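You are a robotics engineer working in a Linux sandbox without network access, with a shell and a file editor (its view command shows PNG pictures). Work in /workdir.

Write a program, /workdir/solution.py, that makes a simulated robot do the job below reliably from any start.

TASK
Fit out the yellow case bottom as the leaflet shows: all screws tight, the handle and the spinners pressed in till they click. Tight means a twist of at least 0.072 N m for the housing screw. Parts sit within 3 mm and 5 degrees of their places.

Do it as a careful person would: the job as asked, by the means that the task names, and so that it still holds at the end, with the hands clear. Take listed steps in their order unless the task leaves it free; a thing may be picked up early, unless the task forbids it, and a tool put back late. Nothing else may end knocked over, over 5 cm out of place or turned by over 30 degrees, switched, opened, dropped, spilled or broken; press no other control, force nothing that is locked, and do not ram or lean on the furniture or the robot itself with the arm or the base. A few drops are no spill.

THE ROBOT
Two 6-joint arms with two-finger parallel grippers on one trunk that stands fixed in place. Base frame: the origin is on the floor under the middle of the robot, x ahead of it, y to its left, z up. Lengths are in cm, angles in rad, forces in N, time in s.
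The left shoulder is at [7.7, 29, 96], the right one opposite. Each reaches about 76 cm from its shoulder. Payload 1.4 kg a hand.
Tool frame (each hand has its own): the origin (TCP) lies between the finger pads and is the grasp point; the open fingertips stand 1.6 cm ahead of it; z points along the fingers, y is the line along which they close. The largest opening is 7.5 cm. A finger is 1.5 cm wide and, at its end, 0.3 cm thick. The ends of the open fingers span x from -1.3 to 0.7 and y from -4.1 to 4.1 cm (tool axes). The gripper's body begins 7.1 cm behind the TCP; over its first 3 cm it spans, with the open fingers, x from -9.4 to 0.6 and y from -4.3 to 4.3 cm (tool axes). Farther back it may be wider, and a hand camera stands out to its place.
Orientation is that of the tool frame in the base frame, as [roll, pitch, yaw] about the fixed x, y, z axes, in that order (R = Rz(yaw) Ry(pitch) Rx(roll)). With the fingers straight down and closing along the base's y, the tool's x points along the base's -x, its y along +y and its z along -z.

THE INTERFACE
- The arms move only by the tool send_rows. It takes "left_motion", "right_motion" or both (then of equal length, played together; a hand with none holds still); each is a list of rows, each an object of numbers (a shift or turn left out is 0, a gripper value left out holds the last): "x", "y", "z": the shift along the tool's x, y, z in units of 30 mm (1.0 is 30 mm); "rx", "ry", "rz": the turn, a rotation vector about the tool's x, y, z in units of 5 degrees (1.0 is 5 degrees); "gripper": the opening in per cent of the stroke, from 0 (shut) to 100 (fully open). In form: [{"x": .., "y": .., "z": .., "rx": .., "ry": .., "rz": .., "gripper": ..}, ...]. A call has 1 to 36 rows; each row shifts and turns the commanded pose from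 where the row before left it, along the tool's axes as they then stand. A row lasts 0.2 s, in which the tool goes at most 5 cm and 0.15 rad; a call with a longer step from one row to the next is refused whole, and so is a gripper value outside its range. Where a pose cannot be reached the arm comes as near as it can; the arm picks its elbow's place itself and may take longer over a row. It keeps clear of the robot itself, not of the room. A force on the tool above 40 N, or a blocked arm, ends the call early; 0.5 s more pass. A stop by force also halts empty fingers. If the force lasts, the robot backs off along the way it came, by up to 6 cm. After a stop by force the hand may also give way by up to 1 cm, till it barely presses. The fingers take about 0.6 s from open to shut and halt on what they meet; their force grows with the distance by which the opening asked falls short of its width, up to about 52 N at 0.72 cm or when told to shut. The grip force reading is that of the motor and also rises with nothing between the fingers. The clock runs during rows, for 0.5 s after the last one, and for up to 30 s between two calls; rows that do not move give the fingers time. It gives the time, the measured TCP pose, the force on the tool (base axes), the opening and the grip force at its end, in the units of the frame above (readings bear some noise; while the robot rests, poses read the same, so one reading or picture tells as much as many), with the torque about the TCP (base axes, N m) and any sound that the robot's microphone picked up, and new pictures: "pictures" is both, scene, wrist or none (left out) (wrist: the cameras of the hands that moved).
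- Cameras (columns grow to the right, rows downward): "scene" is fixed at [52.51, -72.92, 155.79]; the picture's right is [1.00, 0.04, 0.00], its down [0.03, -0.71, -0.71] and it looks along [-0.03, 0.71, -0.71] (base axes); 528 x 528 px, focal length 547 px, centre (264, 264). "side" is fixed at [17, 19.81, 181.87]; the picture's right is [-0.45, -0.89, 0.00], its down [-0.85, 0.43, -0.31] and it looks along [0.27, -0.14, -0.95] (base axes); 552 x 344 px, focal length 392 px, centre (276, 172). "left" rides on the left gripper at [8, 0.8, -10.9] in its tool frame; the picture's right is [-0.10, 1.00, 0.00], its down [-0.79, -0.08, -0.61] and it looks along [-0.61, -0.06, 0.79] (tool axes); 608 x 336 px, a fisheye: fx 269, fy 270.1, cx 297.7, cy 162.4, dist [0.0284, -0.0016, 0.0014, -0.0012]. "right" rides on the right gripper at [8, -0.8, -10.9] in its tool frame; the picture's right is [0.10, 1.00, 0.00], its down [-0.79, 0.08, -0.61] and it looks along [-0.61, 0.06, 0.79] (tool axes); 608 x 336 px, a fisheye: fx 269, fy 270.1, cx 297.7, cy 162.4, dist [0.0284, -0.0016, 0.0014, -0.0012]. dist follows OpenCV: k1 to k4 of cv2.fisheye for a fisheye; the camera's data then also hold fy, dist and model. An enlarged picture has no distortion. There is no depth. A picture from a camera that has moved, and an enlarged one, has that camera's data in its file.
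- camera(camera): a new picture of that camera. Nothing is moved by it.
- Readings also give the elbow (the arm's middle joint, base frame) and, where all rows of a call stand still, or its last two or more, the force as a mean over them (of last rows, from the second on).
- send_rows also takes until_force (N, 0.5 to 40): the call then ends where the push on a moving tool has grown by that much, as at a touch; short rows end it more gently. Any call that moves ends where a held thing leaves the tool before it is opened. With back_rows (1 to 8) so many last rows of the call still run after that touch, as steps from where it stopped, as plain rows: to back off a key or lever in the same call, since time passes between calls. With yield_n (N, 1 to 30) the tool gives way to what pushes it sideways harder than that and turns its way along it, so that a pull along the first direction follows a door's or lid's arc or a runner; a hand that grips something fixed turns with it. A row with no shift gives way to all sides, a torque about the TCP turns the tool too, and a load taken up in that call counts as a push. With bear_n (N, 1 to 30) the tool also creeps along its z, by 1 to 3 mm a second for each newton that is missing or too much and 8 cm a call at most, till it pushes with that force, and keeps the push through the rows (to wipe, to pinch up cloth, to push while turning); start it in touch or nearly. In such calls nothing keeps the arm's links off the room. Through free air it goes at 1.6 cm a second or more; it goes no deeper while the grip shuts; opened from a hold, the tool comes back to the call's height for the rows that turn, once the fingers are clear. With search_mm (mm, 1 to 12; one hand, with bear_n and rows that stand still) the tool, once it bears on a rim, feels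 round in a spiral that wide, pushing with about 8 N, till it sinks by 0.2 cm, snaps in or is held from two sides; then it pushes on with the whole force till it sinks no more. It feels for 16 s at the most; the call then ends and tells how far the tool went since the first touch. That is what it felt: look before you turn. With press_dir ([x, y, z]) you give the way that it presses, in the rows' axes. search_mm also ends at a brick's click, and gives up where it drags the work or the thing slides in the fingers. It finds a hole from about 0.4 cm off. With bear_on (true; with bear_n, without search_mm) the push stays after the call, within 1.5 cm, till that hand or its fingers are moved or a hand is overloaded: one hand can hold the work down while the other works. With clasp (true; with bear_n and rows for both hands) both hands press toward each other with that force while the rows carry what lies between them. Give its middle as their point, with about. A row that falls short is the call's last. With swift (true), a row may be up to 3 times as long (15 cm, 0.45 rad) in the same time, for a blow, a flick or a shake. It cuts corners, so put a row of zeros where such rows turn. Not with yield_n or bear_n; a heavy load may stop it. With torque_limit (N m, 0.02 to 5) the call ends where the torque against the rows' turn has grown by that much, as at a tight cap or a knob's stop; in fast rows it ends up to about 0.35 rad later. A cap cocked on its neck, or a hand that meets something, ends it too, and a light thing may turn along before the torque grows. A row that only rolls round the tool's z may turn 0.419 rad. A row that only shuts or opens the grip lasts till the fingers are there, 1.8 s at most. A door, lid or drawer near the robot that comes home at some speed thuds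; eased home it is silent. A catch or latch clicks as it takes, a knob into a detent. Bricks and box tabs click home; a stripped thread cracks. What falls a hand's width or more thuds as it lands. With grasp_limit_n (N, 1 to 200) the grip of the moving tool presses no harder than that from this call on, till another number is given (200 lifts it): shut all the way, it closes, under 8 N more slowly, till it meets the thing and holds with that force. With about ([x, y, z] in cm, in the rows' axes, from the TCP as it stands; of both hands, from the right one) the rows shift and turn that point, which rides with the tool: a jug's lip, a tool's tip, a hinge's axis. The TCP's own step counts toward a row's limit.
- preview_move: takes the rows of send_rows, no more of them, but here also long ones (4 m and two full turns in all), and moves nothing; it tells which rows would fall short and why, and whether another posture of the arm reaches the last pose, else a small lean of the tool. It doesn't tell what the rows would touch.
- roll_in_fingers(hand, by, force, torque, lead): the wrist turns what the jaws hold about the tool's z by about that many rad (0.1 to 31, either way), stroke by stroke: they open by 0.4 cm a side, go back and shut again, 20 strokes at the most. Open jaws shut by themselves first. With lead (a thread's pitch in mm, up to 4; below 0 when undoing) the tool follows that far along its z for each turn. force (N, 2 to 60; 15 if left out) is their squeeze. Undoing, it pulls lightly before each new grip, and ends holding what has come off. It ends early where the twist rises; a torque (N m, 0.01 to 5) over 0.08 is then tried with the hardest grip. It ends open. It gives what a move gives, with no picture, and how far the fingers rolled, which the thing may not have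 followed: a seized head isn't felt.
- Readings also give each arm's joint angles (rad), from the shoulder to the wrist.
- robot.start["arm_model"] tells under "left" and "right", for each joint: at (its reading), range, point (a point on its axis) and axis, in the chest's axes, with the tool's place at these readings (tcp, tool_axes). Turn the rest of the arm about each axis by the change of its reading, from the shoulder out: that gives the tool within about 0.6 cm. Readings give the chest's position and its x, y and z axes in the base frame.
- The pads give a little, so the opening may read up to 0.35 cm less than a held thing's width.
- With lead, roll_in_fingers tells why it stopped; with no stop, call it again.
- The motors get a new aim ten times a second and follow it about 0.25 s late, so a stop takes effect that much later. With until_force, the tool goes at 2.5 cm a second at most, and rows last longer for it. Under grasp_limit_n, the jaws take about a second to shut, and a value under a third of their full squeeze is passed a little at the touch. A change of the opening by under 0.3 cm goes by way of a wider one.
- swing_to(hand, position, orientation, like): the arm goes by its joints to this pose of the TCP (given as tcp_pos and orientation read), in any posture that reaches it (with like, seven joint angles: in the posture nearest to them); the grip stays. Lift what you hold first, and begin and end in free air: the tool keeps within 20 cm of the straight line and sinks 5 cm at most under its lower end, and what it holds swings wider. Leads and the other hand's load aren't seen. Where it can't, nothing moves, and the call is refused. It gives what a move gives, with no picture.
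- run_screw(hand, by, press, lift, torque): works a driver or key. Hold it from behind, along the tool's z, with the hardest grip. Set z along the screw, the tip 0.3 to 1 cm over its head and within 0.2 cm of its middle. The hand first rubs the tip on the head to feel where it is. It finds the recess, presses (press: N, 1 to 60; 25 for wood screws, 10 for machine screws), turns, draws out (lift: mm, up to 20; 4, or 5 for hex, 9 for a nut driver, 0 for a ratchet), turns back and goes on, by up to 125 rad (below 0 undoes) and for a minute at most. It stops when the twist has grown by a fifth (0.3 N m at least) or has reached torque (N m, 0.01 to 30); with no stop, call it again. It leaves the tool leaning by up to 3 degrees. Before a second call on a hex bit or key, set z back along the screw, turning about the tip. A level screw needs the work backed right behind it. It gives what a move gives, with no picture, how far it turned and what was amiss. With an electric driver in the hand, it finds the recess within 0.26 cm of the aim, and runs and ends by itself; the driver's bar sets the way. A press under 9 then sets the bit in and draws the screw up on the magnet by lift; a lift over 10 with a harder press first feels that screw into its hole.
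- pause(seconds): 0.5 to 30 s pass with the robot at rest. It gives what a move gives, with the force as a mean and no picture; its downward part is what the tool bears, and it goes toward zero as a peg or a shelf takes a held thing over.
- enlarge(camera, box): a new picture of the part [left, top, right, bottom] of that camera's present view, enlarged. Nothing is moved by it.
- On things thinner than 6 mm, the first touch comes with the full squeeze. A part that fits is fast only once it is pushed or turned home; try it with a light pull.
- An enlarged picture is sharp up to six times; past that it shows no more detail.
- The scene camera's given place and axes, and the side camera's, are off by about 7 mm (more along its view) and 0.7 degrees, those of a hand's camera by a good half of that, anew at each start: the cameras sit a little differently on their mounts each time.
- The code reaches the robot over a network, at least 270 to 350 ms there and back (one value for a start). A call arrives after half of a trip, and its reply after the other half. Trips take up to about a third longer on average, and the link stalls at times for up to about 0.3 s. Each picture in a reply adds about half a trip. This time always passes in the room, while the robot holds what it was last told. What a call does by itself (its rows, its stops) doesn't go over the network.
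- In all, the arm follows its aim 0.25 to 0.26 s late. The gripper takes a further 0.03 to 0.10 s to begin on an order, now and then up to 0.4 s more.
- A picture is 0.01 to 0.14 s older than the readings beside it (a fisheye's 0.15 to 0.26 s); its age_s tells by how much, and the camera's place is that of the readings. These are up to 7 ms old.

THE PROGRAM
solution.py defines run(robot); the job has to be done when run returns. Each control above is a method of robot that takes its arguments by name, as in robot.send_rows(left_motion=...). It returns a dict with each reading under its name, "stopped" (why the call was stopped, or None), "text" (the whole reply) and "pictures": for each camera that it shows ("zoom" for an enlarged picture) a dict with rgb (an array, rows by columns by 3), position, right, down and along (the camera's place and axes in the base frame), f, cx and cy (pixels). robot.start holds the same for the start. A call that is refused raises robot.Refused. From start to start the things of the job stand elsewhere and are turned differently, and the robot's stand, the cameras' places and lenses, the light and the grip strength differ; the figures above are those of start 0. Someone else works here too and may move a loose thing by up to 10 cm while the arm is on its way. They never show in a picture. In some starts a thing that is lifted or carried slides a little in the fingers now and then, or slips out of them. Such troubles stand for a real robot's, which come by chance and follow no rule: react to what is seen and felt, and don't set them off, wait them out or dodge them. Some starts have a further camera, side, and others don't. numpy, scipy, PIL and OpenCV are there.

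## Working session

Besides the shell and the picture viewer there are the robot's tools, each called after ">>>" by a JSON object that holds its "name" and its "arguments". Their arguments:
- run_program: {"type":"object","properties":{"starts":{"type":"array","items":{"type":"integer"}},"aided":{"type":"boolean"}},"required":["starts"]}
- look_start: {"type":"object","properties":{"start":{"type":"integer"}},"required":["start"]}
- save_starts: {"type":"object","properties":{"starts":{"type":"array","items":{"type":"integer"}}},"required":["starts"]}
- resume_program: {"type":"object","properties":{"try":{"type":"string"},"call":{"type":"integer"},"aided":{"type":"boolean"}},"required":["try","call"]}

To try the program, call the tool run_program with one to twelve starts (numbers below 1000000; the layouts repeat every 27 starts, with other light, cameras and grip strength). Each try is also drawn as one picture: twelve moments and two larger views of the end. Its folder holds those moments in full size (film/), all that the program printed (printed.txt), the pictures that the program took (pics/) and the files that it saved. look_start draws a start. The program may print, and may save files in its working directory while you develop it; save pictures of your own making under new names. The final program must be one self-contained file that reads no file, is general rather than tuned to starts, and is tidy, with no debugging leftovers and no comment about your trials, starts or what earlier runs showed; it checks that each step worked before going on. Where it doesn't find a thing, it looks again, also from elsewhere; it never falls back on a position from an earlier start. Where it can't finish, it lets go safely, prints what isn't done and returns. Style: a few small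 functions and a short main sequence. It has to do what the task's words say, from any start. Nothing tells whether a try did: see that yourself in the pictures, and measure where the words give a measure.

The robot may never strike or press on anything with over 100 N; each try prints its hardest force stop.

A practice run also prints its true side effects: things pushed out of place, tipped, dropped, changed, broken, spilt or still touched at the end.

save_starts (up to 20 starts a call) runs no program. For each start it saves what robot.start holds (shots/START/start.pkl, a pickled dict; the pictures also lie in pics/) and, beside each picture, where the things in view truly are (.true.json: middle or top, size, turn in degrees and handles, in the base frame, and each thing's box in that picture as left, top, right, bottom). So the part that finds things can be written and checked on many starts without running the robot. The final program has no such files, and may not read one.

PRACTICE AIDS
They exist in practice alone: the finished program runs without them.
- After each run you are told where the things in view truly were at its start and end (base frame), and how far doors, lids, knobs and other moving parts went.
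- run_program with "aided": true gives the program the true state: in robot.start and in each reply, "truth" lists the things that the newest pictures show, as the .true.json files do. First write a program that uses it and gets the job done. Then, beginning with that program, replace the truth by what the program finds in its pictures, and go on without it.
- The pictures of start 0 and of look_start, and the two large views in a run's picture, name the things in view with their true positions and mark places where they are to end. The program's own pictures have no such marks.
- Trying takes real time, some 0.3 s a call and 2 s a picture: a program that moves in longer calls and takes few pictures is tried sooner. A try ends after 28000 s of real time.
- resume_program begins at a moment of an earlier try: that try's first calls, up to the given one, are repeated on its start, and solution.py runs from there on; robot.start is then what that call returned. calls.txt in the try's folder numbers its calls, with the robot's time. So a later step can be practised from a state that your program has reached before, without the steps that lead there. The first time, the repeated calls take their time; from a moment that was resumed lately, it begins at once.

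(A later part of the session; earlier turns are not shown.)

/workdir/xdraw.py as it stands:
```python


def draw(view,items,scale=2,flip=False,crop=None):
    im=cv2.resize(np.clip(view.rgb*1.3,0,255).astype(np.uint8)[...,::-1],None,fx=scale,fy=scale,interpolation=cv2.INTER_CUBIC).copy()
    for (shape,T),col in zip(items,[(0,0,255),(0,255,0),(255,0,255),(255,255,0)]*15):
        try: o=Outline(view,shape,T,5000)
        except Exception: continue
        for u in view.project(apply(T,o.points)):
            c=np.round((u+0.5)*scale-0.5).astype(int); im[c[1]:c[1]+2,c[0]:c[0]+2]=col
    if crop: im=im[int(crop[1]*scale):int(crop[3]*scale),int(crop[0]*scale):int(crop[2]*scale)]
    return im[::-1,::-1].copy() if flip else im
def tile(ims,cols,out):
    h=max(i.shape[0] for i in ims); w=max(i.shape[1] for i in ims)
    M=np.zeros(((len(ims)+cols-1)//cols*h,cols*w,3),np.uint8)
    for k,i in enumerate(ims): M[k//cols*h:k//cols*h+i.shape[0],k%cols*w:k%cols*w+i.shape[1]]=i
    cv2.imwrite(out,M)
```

```bash
cd /workdir && ./mk.sh e22.py && wc -l solution.py src/*.py && cat e22.py && cat ev.sh && cat mk.sh
```

```text
  1887 solution.py
    73 src/a_head.py
   135 src/b_shapes.py
   244 src/c_vision.py
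   230 src/d_arm.py
   253 src/e_bench.py
   178 src/f_plan.py
   201 src/g_act.py
    86 src/h_screw.py
   171 src/i_find.py
   204 src/j_job.py
  3662 total
import traceback
_install=install; _bearings=get_bearings
def get_bearings(bench):
    if bench.things: return bench.things[0]
    case=_bearings(bench); checkpoint(bench,'survey'); return case
def install(bench,name,goal,finish=None):
    for part in bench.named(name):
        if part.spot and part.spot.base is goal.base and np.allclose(part.spot.local,goal.local):
            part.spot=goal
            if part.fitted and (not finish or getattr(part,'done',0)): return part
    log('INSTALL',name,'t',CLOCK[0])
    part=_install(bench,name,goal,finish); part.done=1; part.spot=goal
    log('INSTALLED',name,'t',CLOCK[0],'setbacks',bench.setbacks); truth_of(bench,part)
    return part
_run=run; _Bench=Bench
def run(robot):
    global Bench
    bench=begin(robot); Bench=lambda robot:bench
    try: _run(bench.robot); log('END',CLOCK[0])
    except Exception:
        log('CRASH',traceback.format_exc()); print(traceback.format_exc()[-600:]); checkpoint(bench,'crash')
#!/bin/bash
# ./ev.sh run start [width]
grep -E "^(PLAN|INSTALLED|TROUBLE|CRASH|END|plan|FORCED|FOUND|FIND|GAVE|way|draw|tighten|  SEATED|  PUSHED|   SHORT|   STOPPED)" runs/$1_start$2/log.txt | uniq | sed 's/np.str_//g;s/np.float64//g' | cut -c1-${3:-190}
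#!/bin/bash
# ./mk.sh eN.py [checkpoint.pkl]
cd /workdir; cat src/*.py xdraw.py xh.py > solution.py
if grep -q 'exec(E22)' $1; then cat e22.py >> solution.py; fi
grep -v 'exec(E22)' $1 >> solution.py
if [ -n "$2" ]; then python3 -c "
import base64,zlib,pickle,sys
b=open('$2','rb').read(); print('resume at call',pickle.loads(b)['n'],file=sys.stderr); print('CK=%r'%base64.b64encode(zlib.compress(b)))" >> solution.py; fi
python3 -m py_compile solution.py
```

```bash
cd /workdir && cat src/a_head.py src/b_shapes.py src/c_vision.py
```

```text
from operator import itemgetter

import cv2
import numpy as np
from scipy.optimize import least_squares
from scipy.spatial import ConvexHull
from scipy.spatial.transform import Rotation

DEG = np.pi / 180
UP = np.array([0.0, 0.0, 1.0])


# ---------------------------------------------------------------- poses (4 x 4 matrices, cm)

def pose(shift=(0, 0, 0), turn=(0, 0, 0)):
    T = np.eye(4)
    T[:3, :3] = Rotation.from_rotvec(turn).as_matrix()
    T[:3, 3] = shift
    return T


def frame(axes, origin):
    return pose(origin, Rotation.from_matrix(axes).as_rotvec())


def hand(position, heading, tilt):
    """Tool pose with the fingers down, leaning forward by tilt in the direction of heading."""
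    return pose(position, heading * UP) @ pose(turn=(0, np.pi - tilt, 0))


def flat(x=0.0, y=0.0, z=0.0, yaw=0.0):
    return pose((x, y, z), yaw * UP)


def inv(T):
    return np.linalg.inv(T)


def apply(T, points):
    return np.asarray(points, float) @ T[:3, :3].T + T[:3, 3]


def yaw_of(T):
    return np.arctan2(T[1, 0], T[0, 0])


def wrap(angle):
    return (angle + np.pi) % (2 * np.pi) - np.pi


def unit(v):
    return v / (np.linalg.norm(v, axis=-1, keepdims=True) + 1e-12)


def gap(A, B):
    """Shift and turn, in base axes, that take pose A to pose B."""
    return np.r_[B[:3, 3] - A[:3, 3], Rotation.from_matrix(B[:3, :3] @ A[:3, :3].T).as_rotvec()]


def nudged(T, step):
    """Pose T shifted and turned about its own origin, in base axes."""
    out = pose(turn=step[3:]) @ T
    out[:3, 3] = T[:3, 3] + step[:3]
    return out


def raised(T, height):
    return flat(z=height) @ T


def between(A, B, count):
    """So many poses on the straight way from A to B, the last being B."""
    return np.array([nudged(A, gap(A, B) * (k + 1) / count) for k in range(count)])
# ---------------------------------------------------------------- shapes of the things

DARK, YELLOW, BLUE, LIGHT, WOOD, HUB, STEEL, BLACK = range(8)


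class Shape:
    """A union of convex solids, each given as (corner points, tone), with points along its edges."""

    def __init__(self, solids, spacing=0.3):
        self.solids, self.spacing, self.hulls, rows = solids, spacing, [], []
        self.boxes = np.array([(points.min(axis=0), points.max(axis=0)) for points, _ in solids])
        self.low, self.high = self.boxes[:, 0].min(axis=0), self.boxes[:, 1].max(axis=0)
        self.middle = (self.low + self.high) / 2
        for points, tone in solids:
            hull = ConvexHull(points)
            middle = (hull.min_bound + hull.max_bound) / 2
            self.hulls.append((np.unique(hull.equations.round(6), axis=0), tone, middle,
                               np.linalg.norm(hull.points - middle, axis=1).max()))
            for i, k in np.argwhere(hull.neighbors > np.arange(len(hull.neighbors))[:, None]):
                n1, n2 = hull.equations[[i, hull.neighbors[i, k]], :3]
                a, b = hull.points[np.delete(hull.simplices[i], k)]
                length = np.linalg.norm(b - a)
                if n1 @ n2 < 0.9999 and length > 0.03:
                    count = int(np.ceil(length / spacing))
                    rows += [np.r_[a + (b - a) * (j + 0.5) / count, (b - a) / length, n1, n2] for j in range(count)]
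        self.points, self.tangents, self.normals1, self.normals2 = np.split(np.array(rows), 4, axis=1)

    def cast(self, eye, rays):
        """Distance, tone and face normal of the first hit of each ray, all in the shape's axes."""
        depth, tones, faces = np.full(len(rays), np.inf), np.full(len(rays), BLUE), np.zeros((len(rays), 3))
        for planes, tone, middle, radius in self.hulls:
            near = np.flatnonzero((middle - eye) @ (middle - eye) - (rays @ (middle - eye)) ** 2 < radius ** 2)
            slope = rays[near] @ planes[:, :3].T + 1e-12
            reach = -(planes[:, :3] @ eye + planes[:, 3]) / slope
            entry = np.where(slope < 0, reach, -np.inf)
            first = entry.max(axis=1)
            hit = (first > 0) & (first < np.where(slope > 0, reach, np.inf).min(axis=1)) & (first < depth[near])
            depth[near[hit]], tones[near[hit]] = first[hit], tone
            faces[near[hit]] = planes[entry[hit].argmax(axis=1), :3]
        return depth, tones, faces


def box(xs, ys, zs):
    return np.array([(x, y, z) for x in xs for y in ys for z in zs], float)


def lathe(profile, x=0.0, y=0.0, sides=20):
    """Points of a body turned about the vertical through (x, y); the profile lists (radius, z)."""
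    angles = np.arange(sides) * 2 * np.pi / sides
    return np.array([(x + r * np.cos(a), y + r * np.sin(a), z) for r, z in profile for a in angles])


def disc(radius, z, x=0.0, y=0.0, sides=20):
    return lathe([(radius, z - 0.02), (radius, z + 0.004)], x, y, sides)


def rounded(xs, ys, zs, radius):
    """Points of a box with rounded edges."""
    core = box(*[(low + radius, high - radius) for low, high in (xs, ys, zs)])
    return (core[:, None] + radius * unit(box(*[(-1, 0, 1)] * 3))).reshape(-1, 3)


def moved(solids, T):
    return [(apply(T, points), tone) for points, tone in solids]


def joined(shapes):
    """One shape out of several, each given with its pose."""
    return Shape([solid for shape, T in shapes for solid in moved(shape.solids, T)], min(shape.spacing for shape, _ in shapes))


DECK, POCKET_FLOOR, FLANGE, BLOCK, HOLE_X, BORE_X = 4.0, 4.8, 0.47, 2.2, -2.4, 1.45
AXLE = np.array([1.6, 0, 3.6])
POCKETS = [flat(end * 11.8, side * 6.2, POCKET_FLOOR, np.pi * (end < 0)) for end in (1, -1) for side in (1, -1)]


def case_solids():
    arc = np.linspace(0, np.pi / 2, 6)
    profile = [(2.0, 0.0)] + [(1.3 + 0.7 * np.cos(a), DECK - 0.7 + 0.7 * np.sin(a)) for a in arc]
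    corner = np.array([(15 + r * np.cos(a), 8.5 + r * np.sin(a), z) for r, z in profile for a in arc])
    solids = [(np.concatenate([corner * signs for signs in box((-1, 1), (-1, 1), (1,))]), YELLOW),
              (box((-15, 15), (-10.505, 10.505), (0, 1.1)), DARK), (box((-17.005, 17.005), (-8.5, 8.5), (0, 1.1)), DARK)]
    solids += [(lathe([(0.4, DECK), (0.4, 4.8), (0.3, 4.9)], x, 0, 12), DARK) for x in (-5, 5)]
    wall = [(0.45, 0), (0.45, 0.4), (0.2, 0.4), (0.06, 0.2), (0.06, 0)]
    pocket = [(box((-4.15, 4.15), (-3.25, 3.25), (DECK - POCKET_FLOOR, 0)), YELLOW), (disc(0.27, 0, HOLE_X, 0, 12), DARK)]
    for k in (-1, 1):
        pocket.append((np.array([(k * (3.7 + out), y, z) for out, z in wall for y in (-3.25, 3.25)]), YELLOW))
        pocket.append((np.array([(x, k * (2.8 + out), z) for out, z in wall for x in (-4.15, 4.15)]), YELLOW))
    return solids + [solid for T in POCKETS for solid in moved(pocket, T)]


def spinner_solids():
    def turned(profile):
        return lathe(profile, sides=28)[:, [0, 2, 1]] + AXLE
    solids = [(lathe([(1.4, 0), (1.4, 0.7)]), DARK), (lathe([(0.45, 0), (0.45, -1.8)], sides=12), STEEL),
              (np.vstack([turned([(1, -0.55), (1, 0.55)]), box((-0.8, 0.8), (-0.55, 0.55), (0.7,))]), DARK)]
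    for k in (-1, 1):
        solids += [(turned([(2.3, k * 2.15), (2.44, k * 2.09), (2.5, k * 1.95), (2.5, k * 0.85), (2.44, k * 0.71), (2.3, k * 0.65)]), DARK),
                   (turned([(1.7, k * 2.13), (1.7, k * 2.154)]), HUB), (turned([(0.5, k * 2.13), (0.5, k * 2.158)]), DARK)]
    return solids


def finger_solids():
    """The finger on the tool's +y side, its inner face at y = 0."""
    def section(z, inner, front, back, inset=0.0):
        return [(x, y, z) for x, outer in ((0.6 - inset, front), (-0.78 - 0.72 * (1.6 - z) + inset, back)) for y in (inner, outer)]
    knee = section(-1.25, 0.1, 0.77, 0.6)
    tip = section(1.62, 0.12, 0.24, 0.24, 0.12) + section(1.5, 0.08, 0.3, 0.3) + section(0.85, 0, 0.1, 0.1)
    return [(np.array(tip + knee), DARK), (np.array(knee + section(-5.3, 0.32, 2.43, 1.9)), DARK)]


CASE, SPINNER = Shape(case_solids()), Shape(spinner_solids())
HOUSING = Shape([(box((-3.7, -0.8), (-2.8, 2.8), (0, FLANGE)), DARK), (box((-0.8, 3.7), (-2.8, 2.8), (0, BLOCK)), DARK),
                 (disc(0.84, BLOCK, BORE_X), BLACK), (disc(0.66, FLANGE, HOLE_X, 0, 16), LIGHT),
                 (disc(0.3, FLANGE + 0.004, HOLE_X, 0, 12), DARK)], 0.2)
HANDLE = Shape([(rounded((-6.2, 6.2), (-1.2, 1.2), (2.3, 3.3), 0.37), DARK)]
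               + [(box(xs, (-1.2, 1.2), (0, 2.4)), DARK) for xs in ((-6.2, -3.8), (3.8, 6.2))])
SCREW = Shape([(lathe([(0.45, 0), (0.45, 0.29), (0.36, 0.47)], sides=16), STEEL),
               (lathe([(0.25, 0), (0.25, -1.02), (0.16, -1.14)], sides=12), STEEL)], 0.06)
BUSH = Shape([(lathe([(1.3, 0), (1.3, 0.4)], sides=24), LIGHT), (lathe([(0.8, 0), (0.8, -1.2)]), LIGHT), (disc(0.56, 0.4), STEEL)], 0.15)
SCREW_RACK = Shape([(box((-7.8, 7.8), (-1.6, 1.6), (0, 1.2)), DARK)])
BUSH_RACK = Shape([(box((-7.8, 7.8), (-1.6, 1.6), (0, 1.2)), WOOD)])
SPINNER_RACK = Shape([(box((-6.2, 6.2), (-6.2, 6.2), (0, 2.2)), WOOD)])
DRIVER = Shape([(lathe(profile, sides=12)[:, [2, 0, 1]] + 1.55 * UP, tone) for profile, tone in (
    ([(0.8, -10.2), (1.45, -9.4), (1.6, -7.3)], YELLOW), ([(1.6, -7.3), (1.55, -3.5), (1.15, -1)], DARK),
    ([(1.15, -1), (1.3, 0.4), (0.9, 1.3)], YELLOW), ([(0.27, 1.3), (0.27, 10.2)], STEEL))])
SCREW_SLOTS, BUSH_SLOTS = ([flat(x, 0, z) for x in (-6, -2, 2, 6)] for z in (1.55, 1.6))
SPINNER_SLOTS = [pose((x, y, 2.25), (0, 2 * DEG, 0)) for x in (-4.5, 4.5) for y in (-4.5, 4.5)]
FINGERS = [Shape([(points * (1, k, 1), tone) for points, tone in finger_solids()], 0.15) for k in (-1, 1)]
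PALM = Shape([(box((-9.4, 0.6), (-6.4, 6.4), (-12, -5.3)), DARK)], 20)


def gripper(T, width):
    """The shapes of a gripper at tool pose T, with their poses."""
    return [(finger, T @ flat(y=k * width / 2)) for k, finger in zip((-1, 1), FINGERS)] + [(PALM, T)]
# ---------------------------------------------------------------- seeing

class View:
    """A picture with the pose of its camera, and the other things that may hide what is looked for."""

    def __init__(self, picture, camera, others=()):
        self.camera, self.eye, self.others = camera, camera[:3, 3], list(others)
        self.focal = np.array([picture["f"], picture.get("fy", picture["f"])])
        self.dist = picture.get("dist")
        self.centre = np.array([picture["cx"], picture["cy"]]) - 0.5
        self.rgb = cv2.GaussianBlur(picture["rgb"].astype(np.float32), (0, 0), 0.7)
        self.size = np.array(self.rgb.shape[1::-1])
        self.tones = tone_maps(self.rgb)

    def project(self, points):
        v = (points - self.eye) @ self.camera[:3, :3]
        if self.dist is None:
            return self.centre + self.focal * v[..., :2] / np.maximum(v[..., 2:], 1e-3)
        side = np.linalg.norm(v[..., :2], axis=-1, keepdims=True) + 1e-9
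        angle = np.arctan2(side, v[..., 2:])
        bend = np.polyval([*self.dist[::-1], 1], np.minimum(angle, 1.3) ** 2)
        return self.centre + self.focal * v[..., :2] / side * angle * bend

    def rays(self, pixels):
        v = (pixels - self.centre) / self.focal
        if self.dist is None:
            return unit(np.c_[v, np.ones(len(v))]) @ self.camera[:3, :3].T
        angle = radius = np.linalg.norm(v, axis=1) + 1e-9
        for _ in range(4):
            angle = radius / np.polyval([*self.dist[::-1], 1], angle ** 2)
        return np.c_[v * (np.sin(angle) / radius)[:, None], np.cos(angle)] @ self.camera[:3, :3].T

    def inside(self, pixels):
        ok = np.all((pixels > 3) & (pixels < self.size - 4), axis=-1)
        return ok if self.dist is None else ok & (np.linalg.norm(pixels - self.centre, axis=-1) < 0.47 * self.size[0])

    def cast(self, things, pixels):
        """Distance, tone, face normal and number of the thing that each pixel should show."""
        rays, count = self.rays(pixels), len(pixels)
        depth, tones, faces, which = np.full(count, np.inf), np.full(count, BLUE), np.zeros((count, 3)), np.full(count, -1)
        for i, (shape, T) in enumerate(things):
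            d, tone, face = shape.cast(apply(inv(T), self.eye), rays @ T[:3, :3])
            hit = d < depth
            depth[hit], tones[hit], faces[hit], which[hit] = d[hit], tone[hit], face[hit] @ T[:3, :3].T, i
        return depth, tones, faces, which

    def share_shown(self, shape, T):
        """How much of a shape lies in the picture and in front of the other things."""
        points = apply(T, shape.points[::max(1, len(shape.points) // 150)])
        pixels = self.project(points)
        return np.mean(self.inside(pixels) & (self.cast(self.others, pixels)[0] > np.linalg.norm(points - self.eye, axis=1) - 0.3))


def camera_pose(picture):
    return frame(np.transpose([picture["right"], picture["down"], picture["along"]]), picture["position"])


def sample(image, pixels):
    rows = np.asarray(pixels, np.float32).reshape(-1, pixels.shape[-2], 2)
    values = cv2.remap(image, rows, None, cv2.INTER_LINEAR, borderMode=cv2.BORDER_REPLICATE)
    return values.reshape(pixels.shape[:-1] + image.shape[2:])


LOOKS = np.array([(1, 0, 0, 0), (0, 1, 0, 0), (0, 0, 1, 0), (0, 0, 0, 1), (0.2, 0.2, 0, 0.6), (0.3, 0, 0.1, 0.6),
                  (0.5, 0, 0, 0.5), (1, 0, 0, 0)])
LEVELS = np.array([1, 3, 3, 4, 3, 3, np.nan, 0])


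def tone_maps(rgb):
    """How well each pixel agrees, from 0 to 1, with DARK, YELLOW, BLUE and LIGHT."""
    def ramp(value, low, high):
        return np.clip((value - low) / (high - low), 0, 1)
    value = rgb.max(axis=2)
    bright = value / max(np.percentile(value[::4, ::4], 85), 90)
    warm = (rgb[..., 0] - rgb[..., 2]) / (rgb.sum(axis=2) + 40)
    dark = ramp(bright + 0.8 * np.maximum(warm, -0.5 * warm), 0.6, 0.42)
    yellow, blue = ramp(warm, 0.08, 0.2) * (1 - dark), ramp(-warm, 0.12, 0.22) * (1 - dark)
    return np.dstack([dark, yellow, blue, 1 - dark - yellow - blue]).astype(np.float32)


class Outline:
    """The edge points of a shape that a view should show, and the tones on their two sides."""

    def __init__(self, view, shape, T, limit=900):
        points = apply(T, shape.points)
        toward = view.eye - points
        face1, face2 = (np.sum(n @ T[:3, :3].T * toward, axis=1) > 0 for n in (shape.normals1, shape.normals2))
        sharp = np.sum(shape.normals1 * shape.normals2, axis=1) < 0.75
        pixels = view.project(points)
        keep = np.flatnonzero(((face1 != face2) | (face1 & sharp)) & view.inside(pixels))
        points, pixels, distance = points[keep], pixels[keep], np.linalg.norm(toward[keep], axis=1)
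        across = unit(view.project(points + 0.01 * shape.tangents[keep] @ T[:3, :3].T) - pixels)[:, ::-1] * (1, -1)
        things = [(shape, T)] + view.others
        found = view.cast(things, np.concatenate([pixels - across, pixels + across]))
        depth, tones, faces, which = (np.array(np.split(a, 2)) for a in found)
        slack = 0.05 + 5 * distance / view.focal[0]
        seen = (depth.max(axis=0) > distance - slack) & (depth.min(axis=0) > distance - 0.4 - 2 * slack)
        seen &= np.any((which == 0) & (depth < distance + slack), axis=0)
        seen &= (tones[0] != tones[1]) | (np.sum(faces[0] * faces[1], axis=1) < 0.8) | (np.ptp(np.minimum(depth, 999), axis=0) > 3 * slack)
        index = np.flatnonzero(seen)
        index = index[np.linspace(0, len(index) - 1, min(limit, len(index))).astype(int)]
        self.view, self.points, self.across, self.tones = view, shape.points[keep][index], across[index], tones[:, index]

    def motion(self, T):
        """Pixels of the points at pose T, and their rates of change with the six parts of a nudge."""
        pixels = self.view.project(apply(T, self.points))
        moved = [self.view.project(apply(nudged(T, 1e-4 * step), self.points)) for step in np.eye(6)]
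        return pixels, (np.array(moved) - pixels) * 1e4

    def agreement(self, pixels, width):
        """How well the tones on both sides of the points agree with the picture, for many sets of pixels."""
        marked = np.flatnonzero(self.tones[0] != self.tones[1])
        if not len(marked):
            return 0.0
        pixels, across = pixels[..., marked, :], self.across[marked]
        signs = (LOOKS[self.tones[1, marked]] - LOOKS[self.tones[0, marked]]) / 2
        maps = cv2.GaussianBlur(self.view.tones, (0, 0), width / 2)
        step = sample(maps, pixels + width * across) - sample(maps, pixels - width * across)
        return np.sum(step * signs, axis=(-1, -2)) / len(marked)

    def offsets(self, pixels, reach):
        """For each point, how far off the best edge of the picture lies and how clear that edge is."""
        steps = np.arange(-reach - 1.5, reach + 1.6, 0.5)
        along = self.across[:, None, ::-1] * (1, -1)
        line = pixels[:, None] + steps[:, None] * self.across[:, None]
        profile = sum(sample(self.view.rgb, line + k * along) for k in (-1, 0, 1)) / 3
        slope = profile[:, 4:] - profile[:, :-4]
        size = np.linalg.norm(slope, axis=2)
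        lighter = np.nan_to_num(LEVELS[self.tones[1]] - LEVELS[self.tones[0]]) * (self.tones.min(axis=0) != BLUE)
        warmer = (1.0 * (self.tones[1] == YELLOW) - (self.tones[0] == YELLOW))
        wrong = np.where((warmer != 0)[:, None], warmer[:, None] * (slope[..., 0] - slope[..., 2]), lighter[:, None] * slope.sum(axis=2)) < 0
        contrast = size / (np.linalg.norm(profile[:, 2:-2], axis=2) + 30)
        faint = np.any(self.tones == STEEL, axis=0) & np.any(np.isin(self.tones, (BLUE, YELLOW)), axis=0)
        typical = np.where(self.tones[0] == self.tones[1], 0.08, np.where(faint, 0.2, 0.35))[:, None]
        peak = (size[:, 1:-1] >= size[:, :-2]) & (size[:, 1:-1] > size[:, 2:]) & ~wrong[:, 1:-1]
        clear = peak * (contrast ** 2 / (contrast ** 2 + typical ** 2))[:, 1:-1]
        best = np.argmax(clear * np.exp(-0.7 * (steps[3:-3] / reach) ** 2), axis=1)
        rows = np.arange(len(best))
        before, at, after = (size[rows, best + k] for k in range(3))
        shift = np.clip(0.25 * (after - before) / np.maximum(2 * at - before - after, 1e-6), -0.25, 0.25)
        return steps[3:-3][best] + shift, clear[rows, best]


def rough_fit(outline, T, spread):
    """Search the poses within the given spread of T for the one whose tones agree best with the picture."""
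    pixels, rates = outline.motion(T)
    draws = np.random.default_rng(0).standard_normal((600, 6))
    best, root = np.zeros(6), np.eye(6)
    rates = (spread.T @ rates.reshape(6, -1))
    for _ in range(7):
        trials = best + draws @ root.T
        moves = (trials @ rates).reshape(len(trials), -1, 2)
        width = np.clip(0.35 * np.median(moves.std(axis=0)), 1.5, 10)
        score = outline.agreement(pixels + moves, width) - 0.003 * np.sum(trials ** 2, axis=1)
        elite = trials[np.argsort(-score)[:25]]
        best, root = elite.mean(axis=0), np.linalg.cholesky(1.3 * np.cov(elite.T) + 0.1 * root @ root.T)
    return nudged(T, spread @ best)


def fine_fit(outlines, T, prior, spread, reaches):
    """Pull the outlines onto the pictures' edges. Gives the pose, the share of points that match, and the covariance."""
    stiff = np.linalg.inv(spread @ spread.T)
    for reach in reaches:
        rows, offsets, clears = [], [], []
        for outline in outlines:
            pixels, rates = outline.motion(T)
            offset, clear = outline.offsets(pixels, reach)
            rows.append(np.sum(rates * outline.across, axis=2).T)
            offsets.append(offset)
            clears.append(clear)
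        A, b, clear, step = np.concatenate(rows), np.concatenate(offsets), np.concatenate(clears), np.zeros(6)
        for scale in (1.0, 0.6, 0.4, 0.3):
            weight = 0.5 * clear / (1 + ((b - A @ step) / (scale * reach)) ** 2) ** 2
            H = stiff + A.T @ (weight[:, None] * A)
            step = np.linalg.solve(H, stiff @ gap(T, prior) + A.T @ (weight * b))
        T = nudged(T, step)
    return T, np.mean((clear > 0.3) & (np.abs(b - A @ step) < 1.2)), np.linalg.inv(H)


def fit(views, shape, prior, spread, start=None, first="rough"):
    """Pose of a shape near the prior pose; spread maps six unit deviations to a nudge."""
    T = prior if start is None else start
    for stage in (first, (5, 4, 3), (2.5, 2, 2, 2)):
        outlines = [o for o in (Outline(v, shape, T, 300 if stage is first else 900) for v in views) if len(o.points) > 12]
        if not outlines:
            return prior, 0.0, spread @ spread.T
        if stage == "rough":
            T = rough_fit(outlines[0], T, spread)
        else:
            T, match, covariance = fine_fit(outlines, T, prior, spread, stage)
    return T, match, covariance


def best_fit(views, shape, prior, spread, enough=0.8, tries=6):
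    """Like fit, but from further first guesses for as long as the outline matches poorly."""
    best, draws = fit(views, shape, prior, spread), np.random.default_rng(1)
    for k in range(tries):
        if best[1] < enough:
            vague = spread @ np.linalg.eigh(inv(spread) @ best[2] @ inv(spread).T)[1][:, -1]
            start, first = [(prior, (16, 12, 9, 7)), (nudged(best[0], 0.7 * vague), (12, 9, 7)), (nudged(best[0], -0.7 * vague), (12, 9, 7)),
                            (nudged(prior, spread @ draws.standard_normal(6) * 0.7), "rough")][min(k, 3)]
            best = max(best, fit(views, shape, prior, spread, start, first), key=itemgetter(1))
    return best


def loose(shift, turn, rise=None, lean=None):
    """Spread of a pose: level shift, turn about the vertical, and, if they differ, height and lean."""
    rise, lean = shift if rise is None else rise, turn if lean is None else lean
    return np.diag([shift, shift, rise, lean * DEG, lean * DEG, turn * DEG])


def seen_from(eye, T, shift, turn):
    """Spread of a pose that comes from the camera itself being off."""
    spread = loose(shift, turn)
    spread[:3, 3:] = turn * DEG * np.cross(np.eye(3), T[:3, 3] - eye).T
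    return spread


def scan(view, shape, rest, middle, radius, count):
    """Likely poses of a shape that lies like the pose rest, but anywhere round middle and at any heading."""
    corners = apply(rest, box(*zip(shape.low, shape.high)))
    low, high = corners.min(axis=0), corners.max(axis=0)
    margin = 0.5 + 0.06 * (high - low).max()
    grid = box(*[np.linspace(low[k] - margin, high[k] + margin, 13) for k in (0, 1)], (high[2] + 1,))
    eye = rest[:3, 3] + 1000 * UP
    depth, tones, _ = shape.cast(apply(inv(rest), eye), unit(grid - eye) @ rest[:3, :3])
    on = np.isfinite(depth)
    points = np.c_[grid[:, :2], np.where(on, eye[2] - depth, low[2])] - rest[:3, 3]
    weights = np.where(on[:, None], LOOKS[tones] / on.sum(), (1 - LOOKS[tones[on]].mean(axis=0)) / (~on).sum())
    step = margin / 1.5
    spots = box(*[np.arange(c - radius, c + radius, step) for c in middle[:2]], (rest[2, 3],))
    pixels = view.project(spots + (high[2] - rest[2, 3]) / 2 * UP)
    keep = view.inside(pixels) & (sample(view.tones, pixels[None])[0, :, BLUE] < 0.6) & (view.cast(view.others, pixels)[3] < 0)
    spots, yaws, maps = spots[keep], np.arange(0, 360, 12) * DEG, cv2.GaussianBlur(view.tones, (0, 0), 1.5)
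    if not len(spots):
        return []
    scores = np.array([np.sum(sample(maps, view.project(spots[:, None] + apply(flat(yaw=yaw), points))) * weights, axis=(1, 2))
                       for yaw in yaws])
    found = []
    while len(found) < count and scores.max() > 1.2:
        k, i = np.unravel_index(scores.argmax(), scores.shape)
        found.append(nudged(rest, np.r_[spots[i] - rest[:3, 3], yaws[k] * UP]))
        scores[np.ix_(np.abs(wrap(yaws - yaws[k])) < 0.7, np.linalg.norm(spots - spots[i], axis=1) < 3 * margin)] = 0
    return found
```

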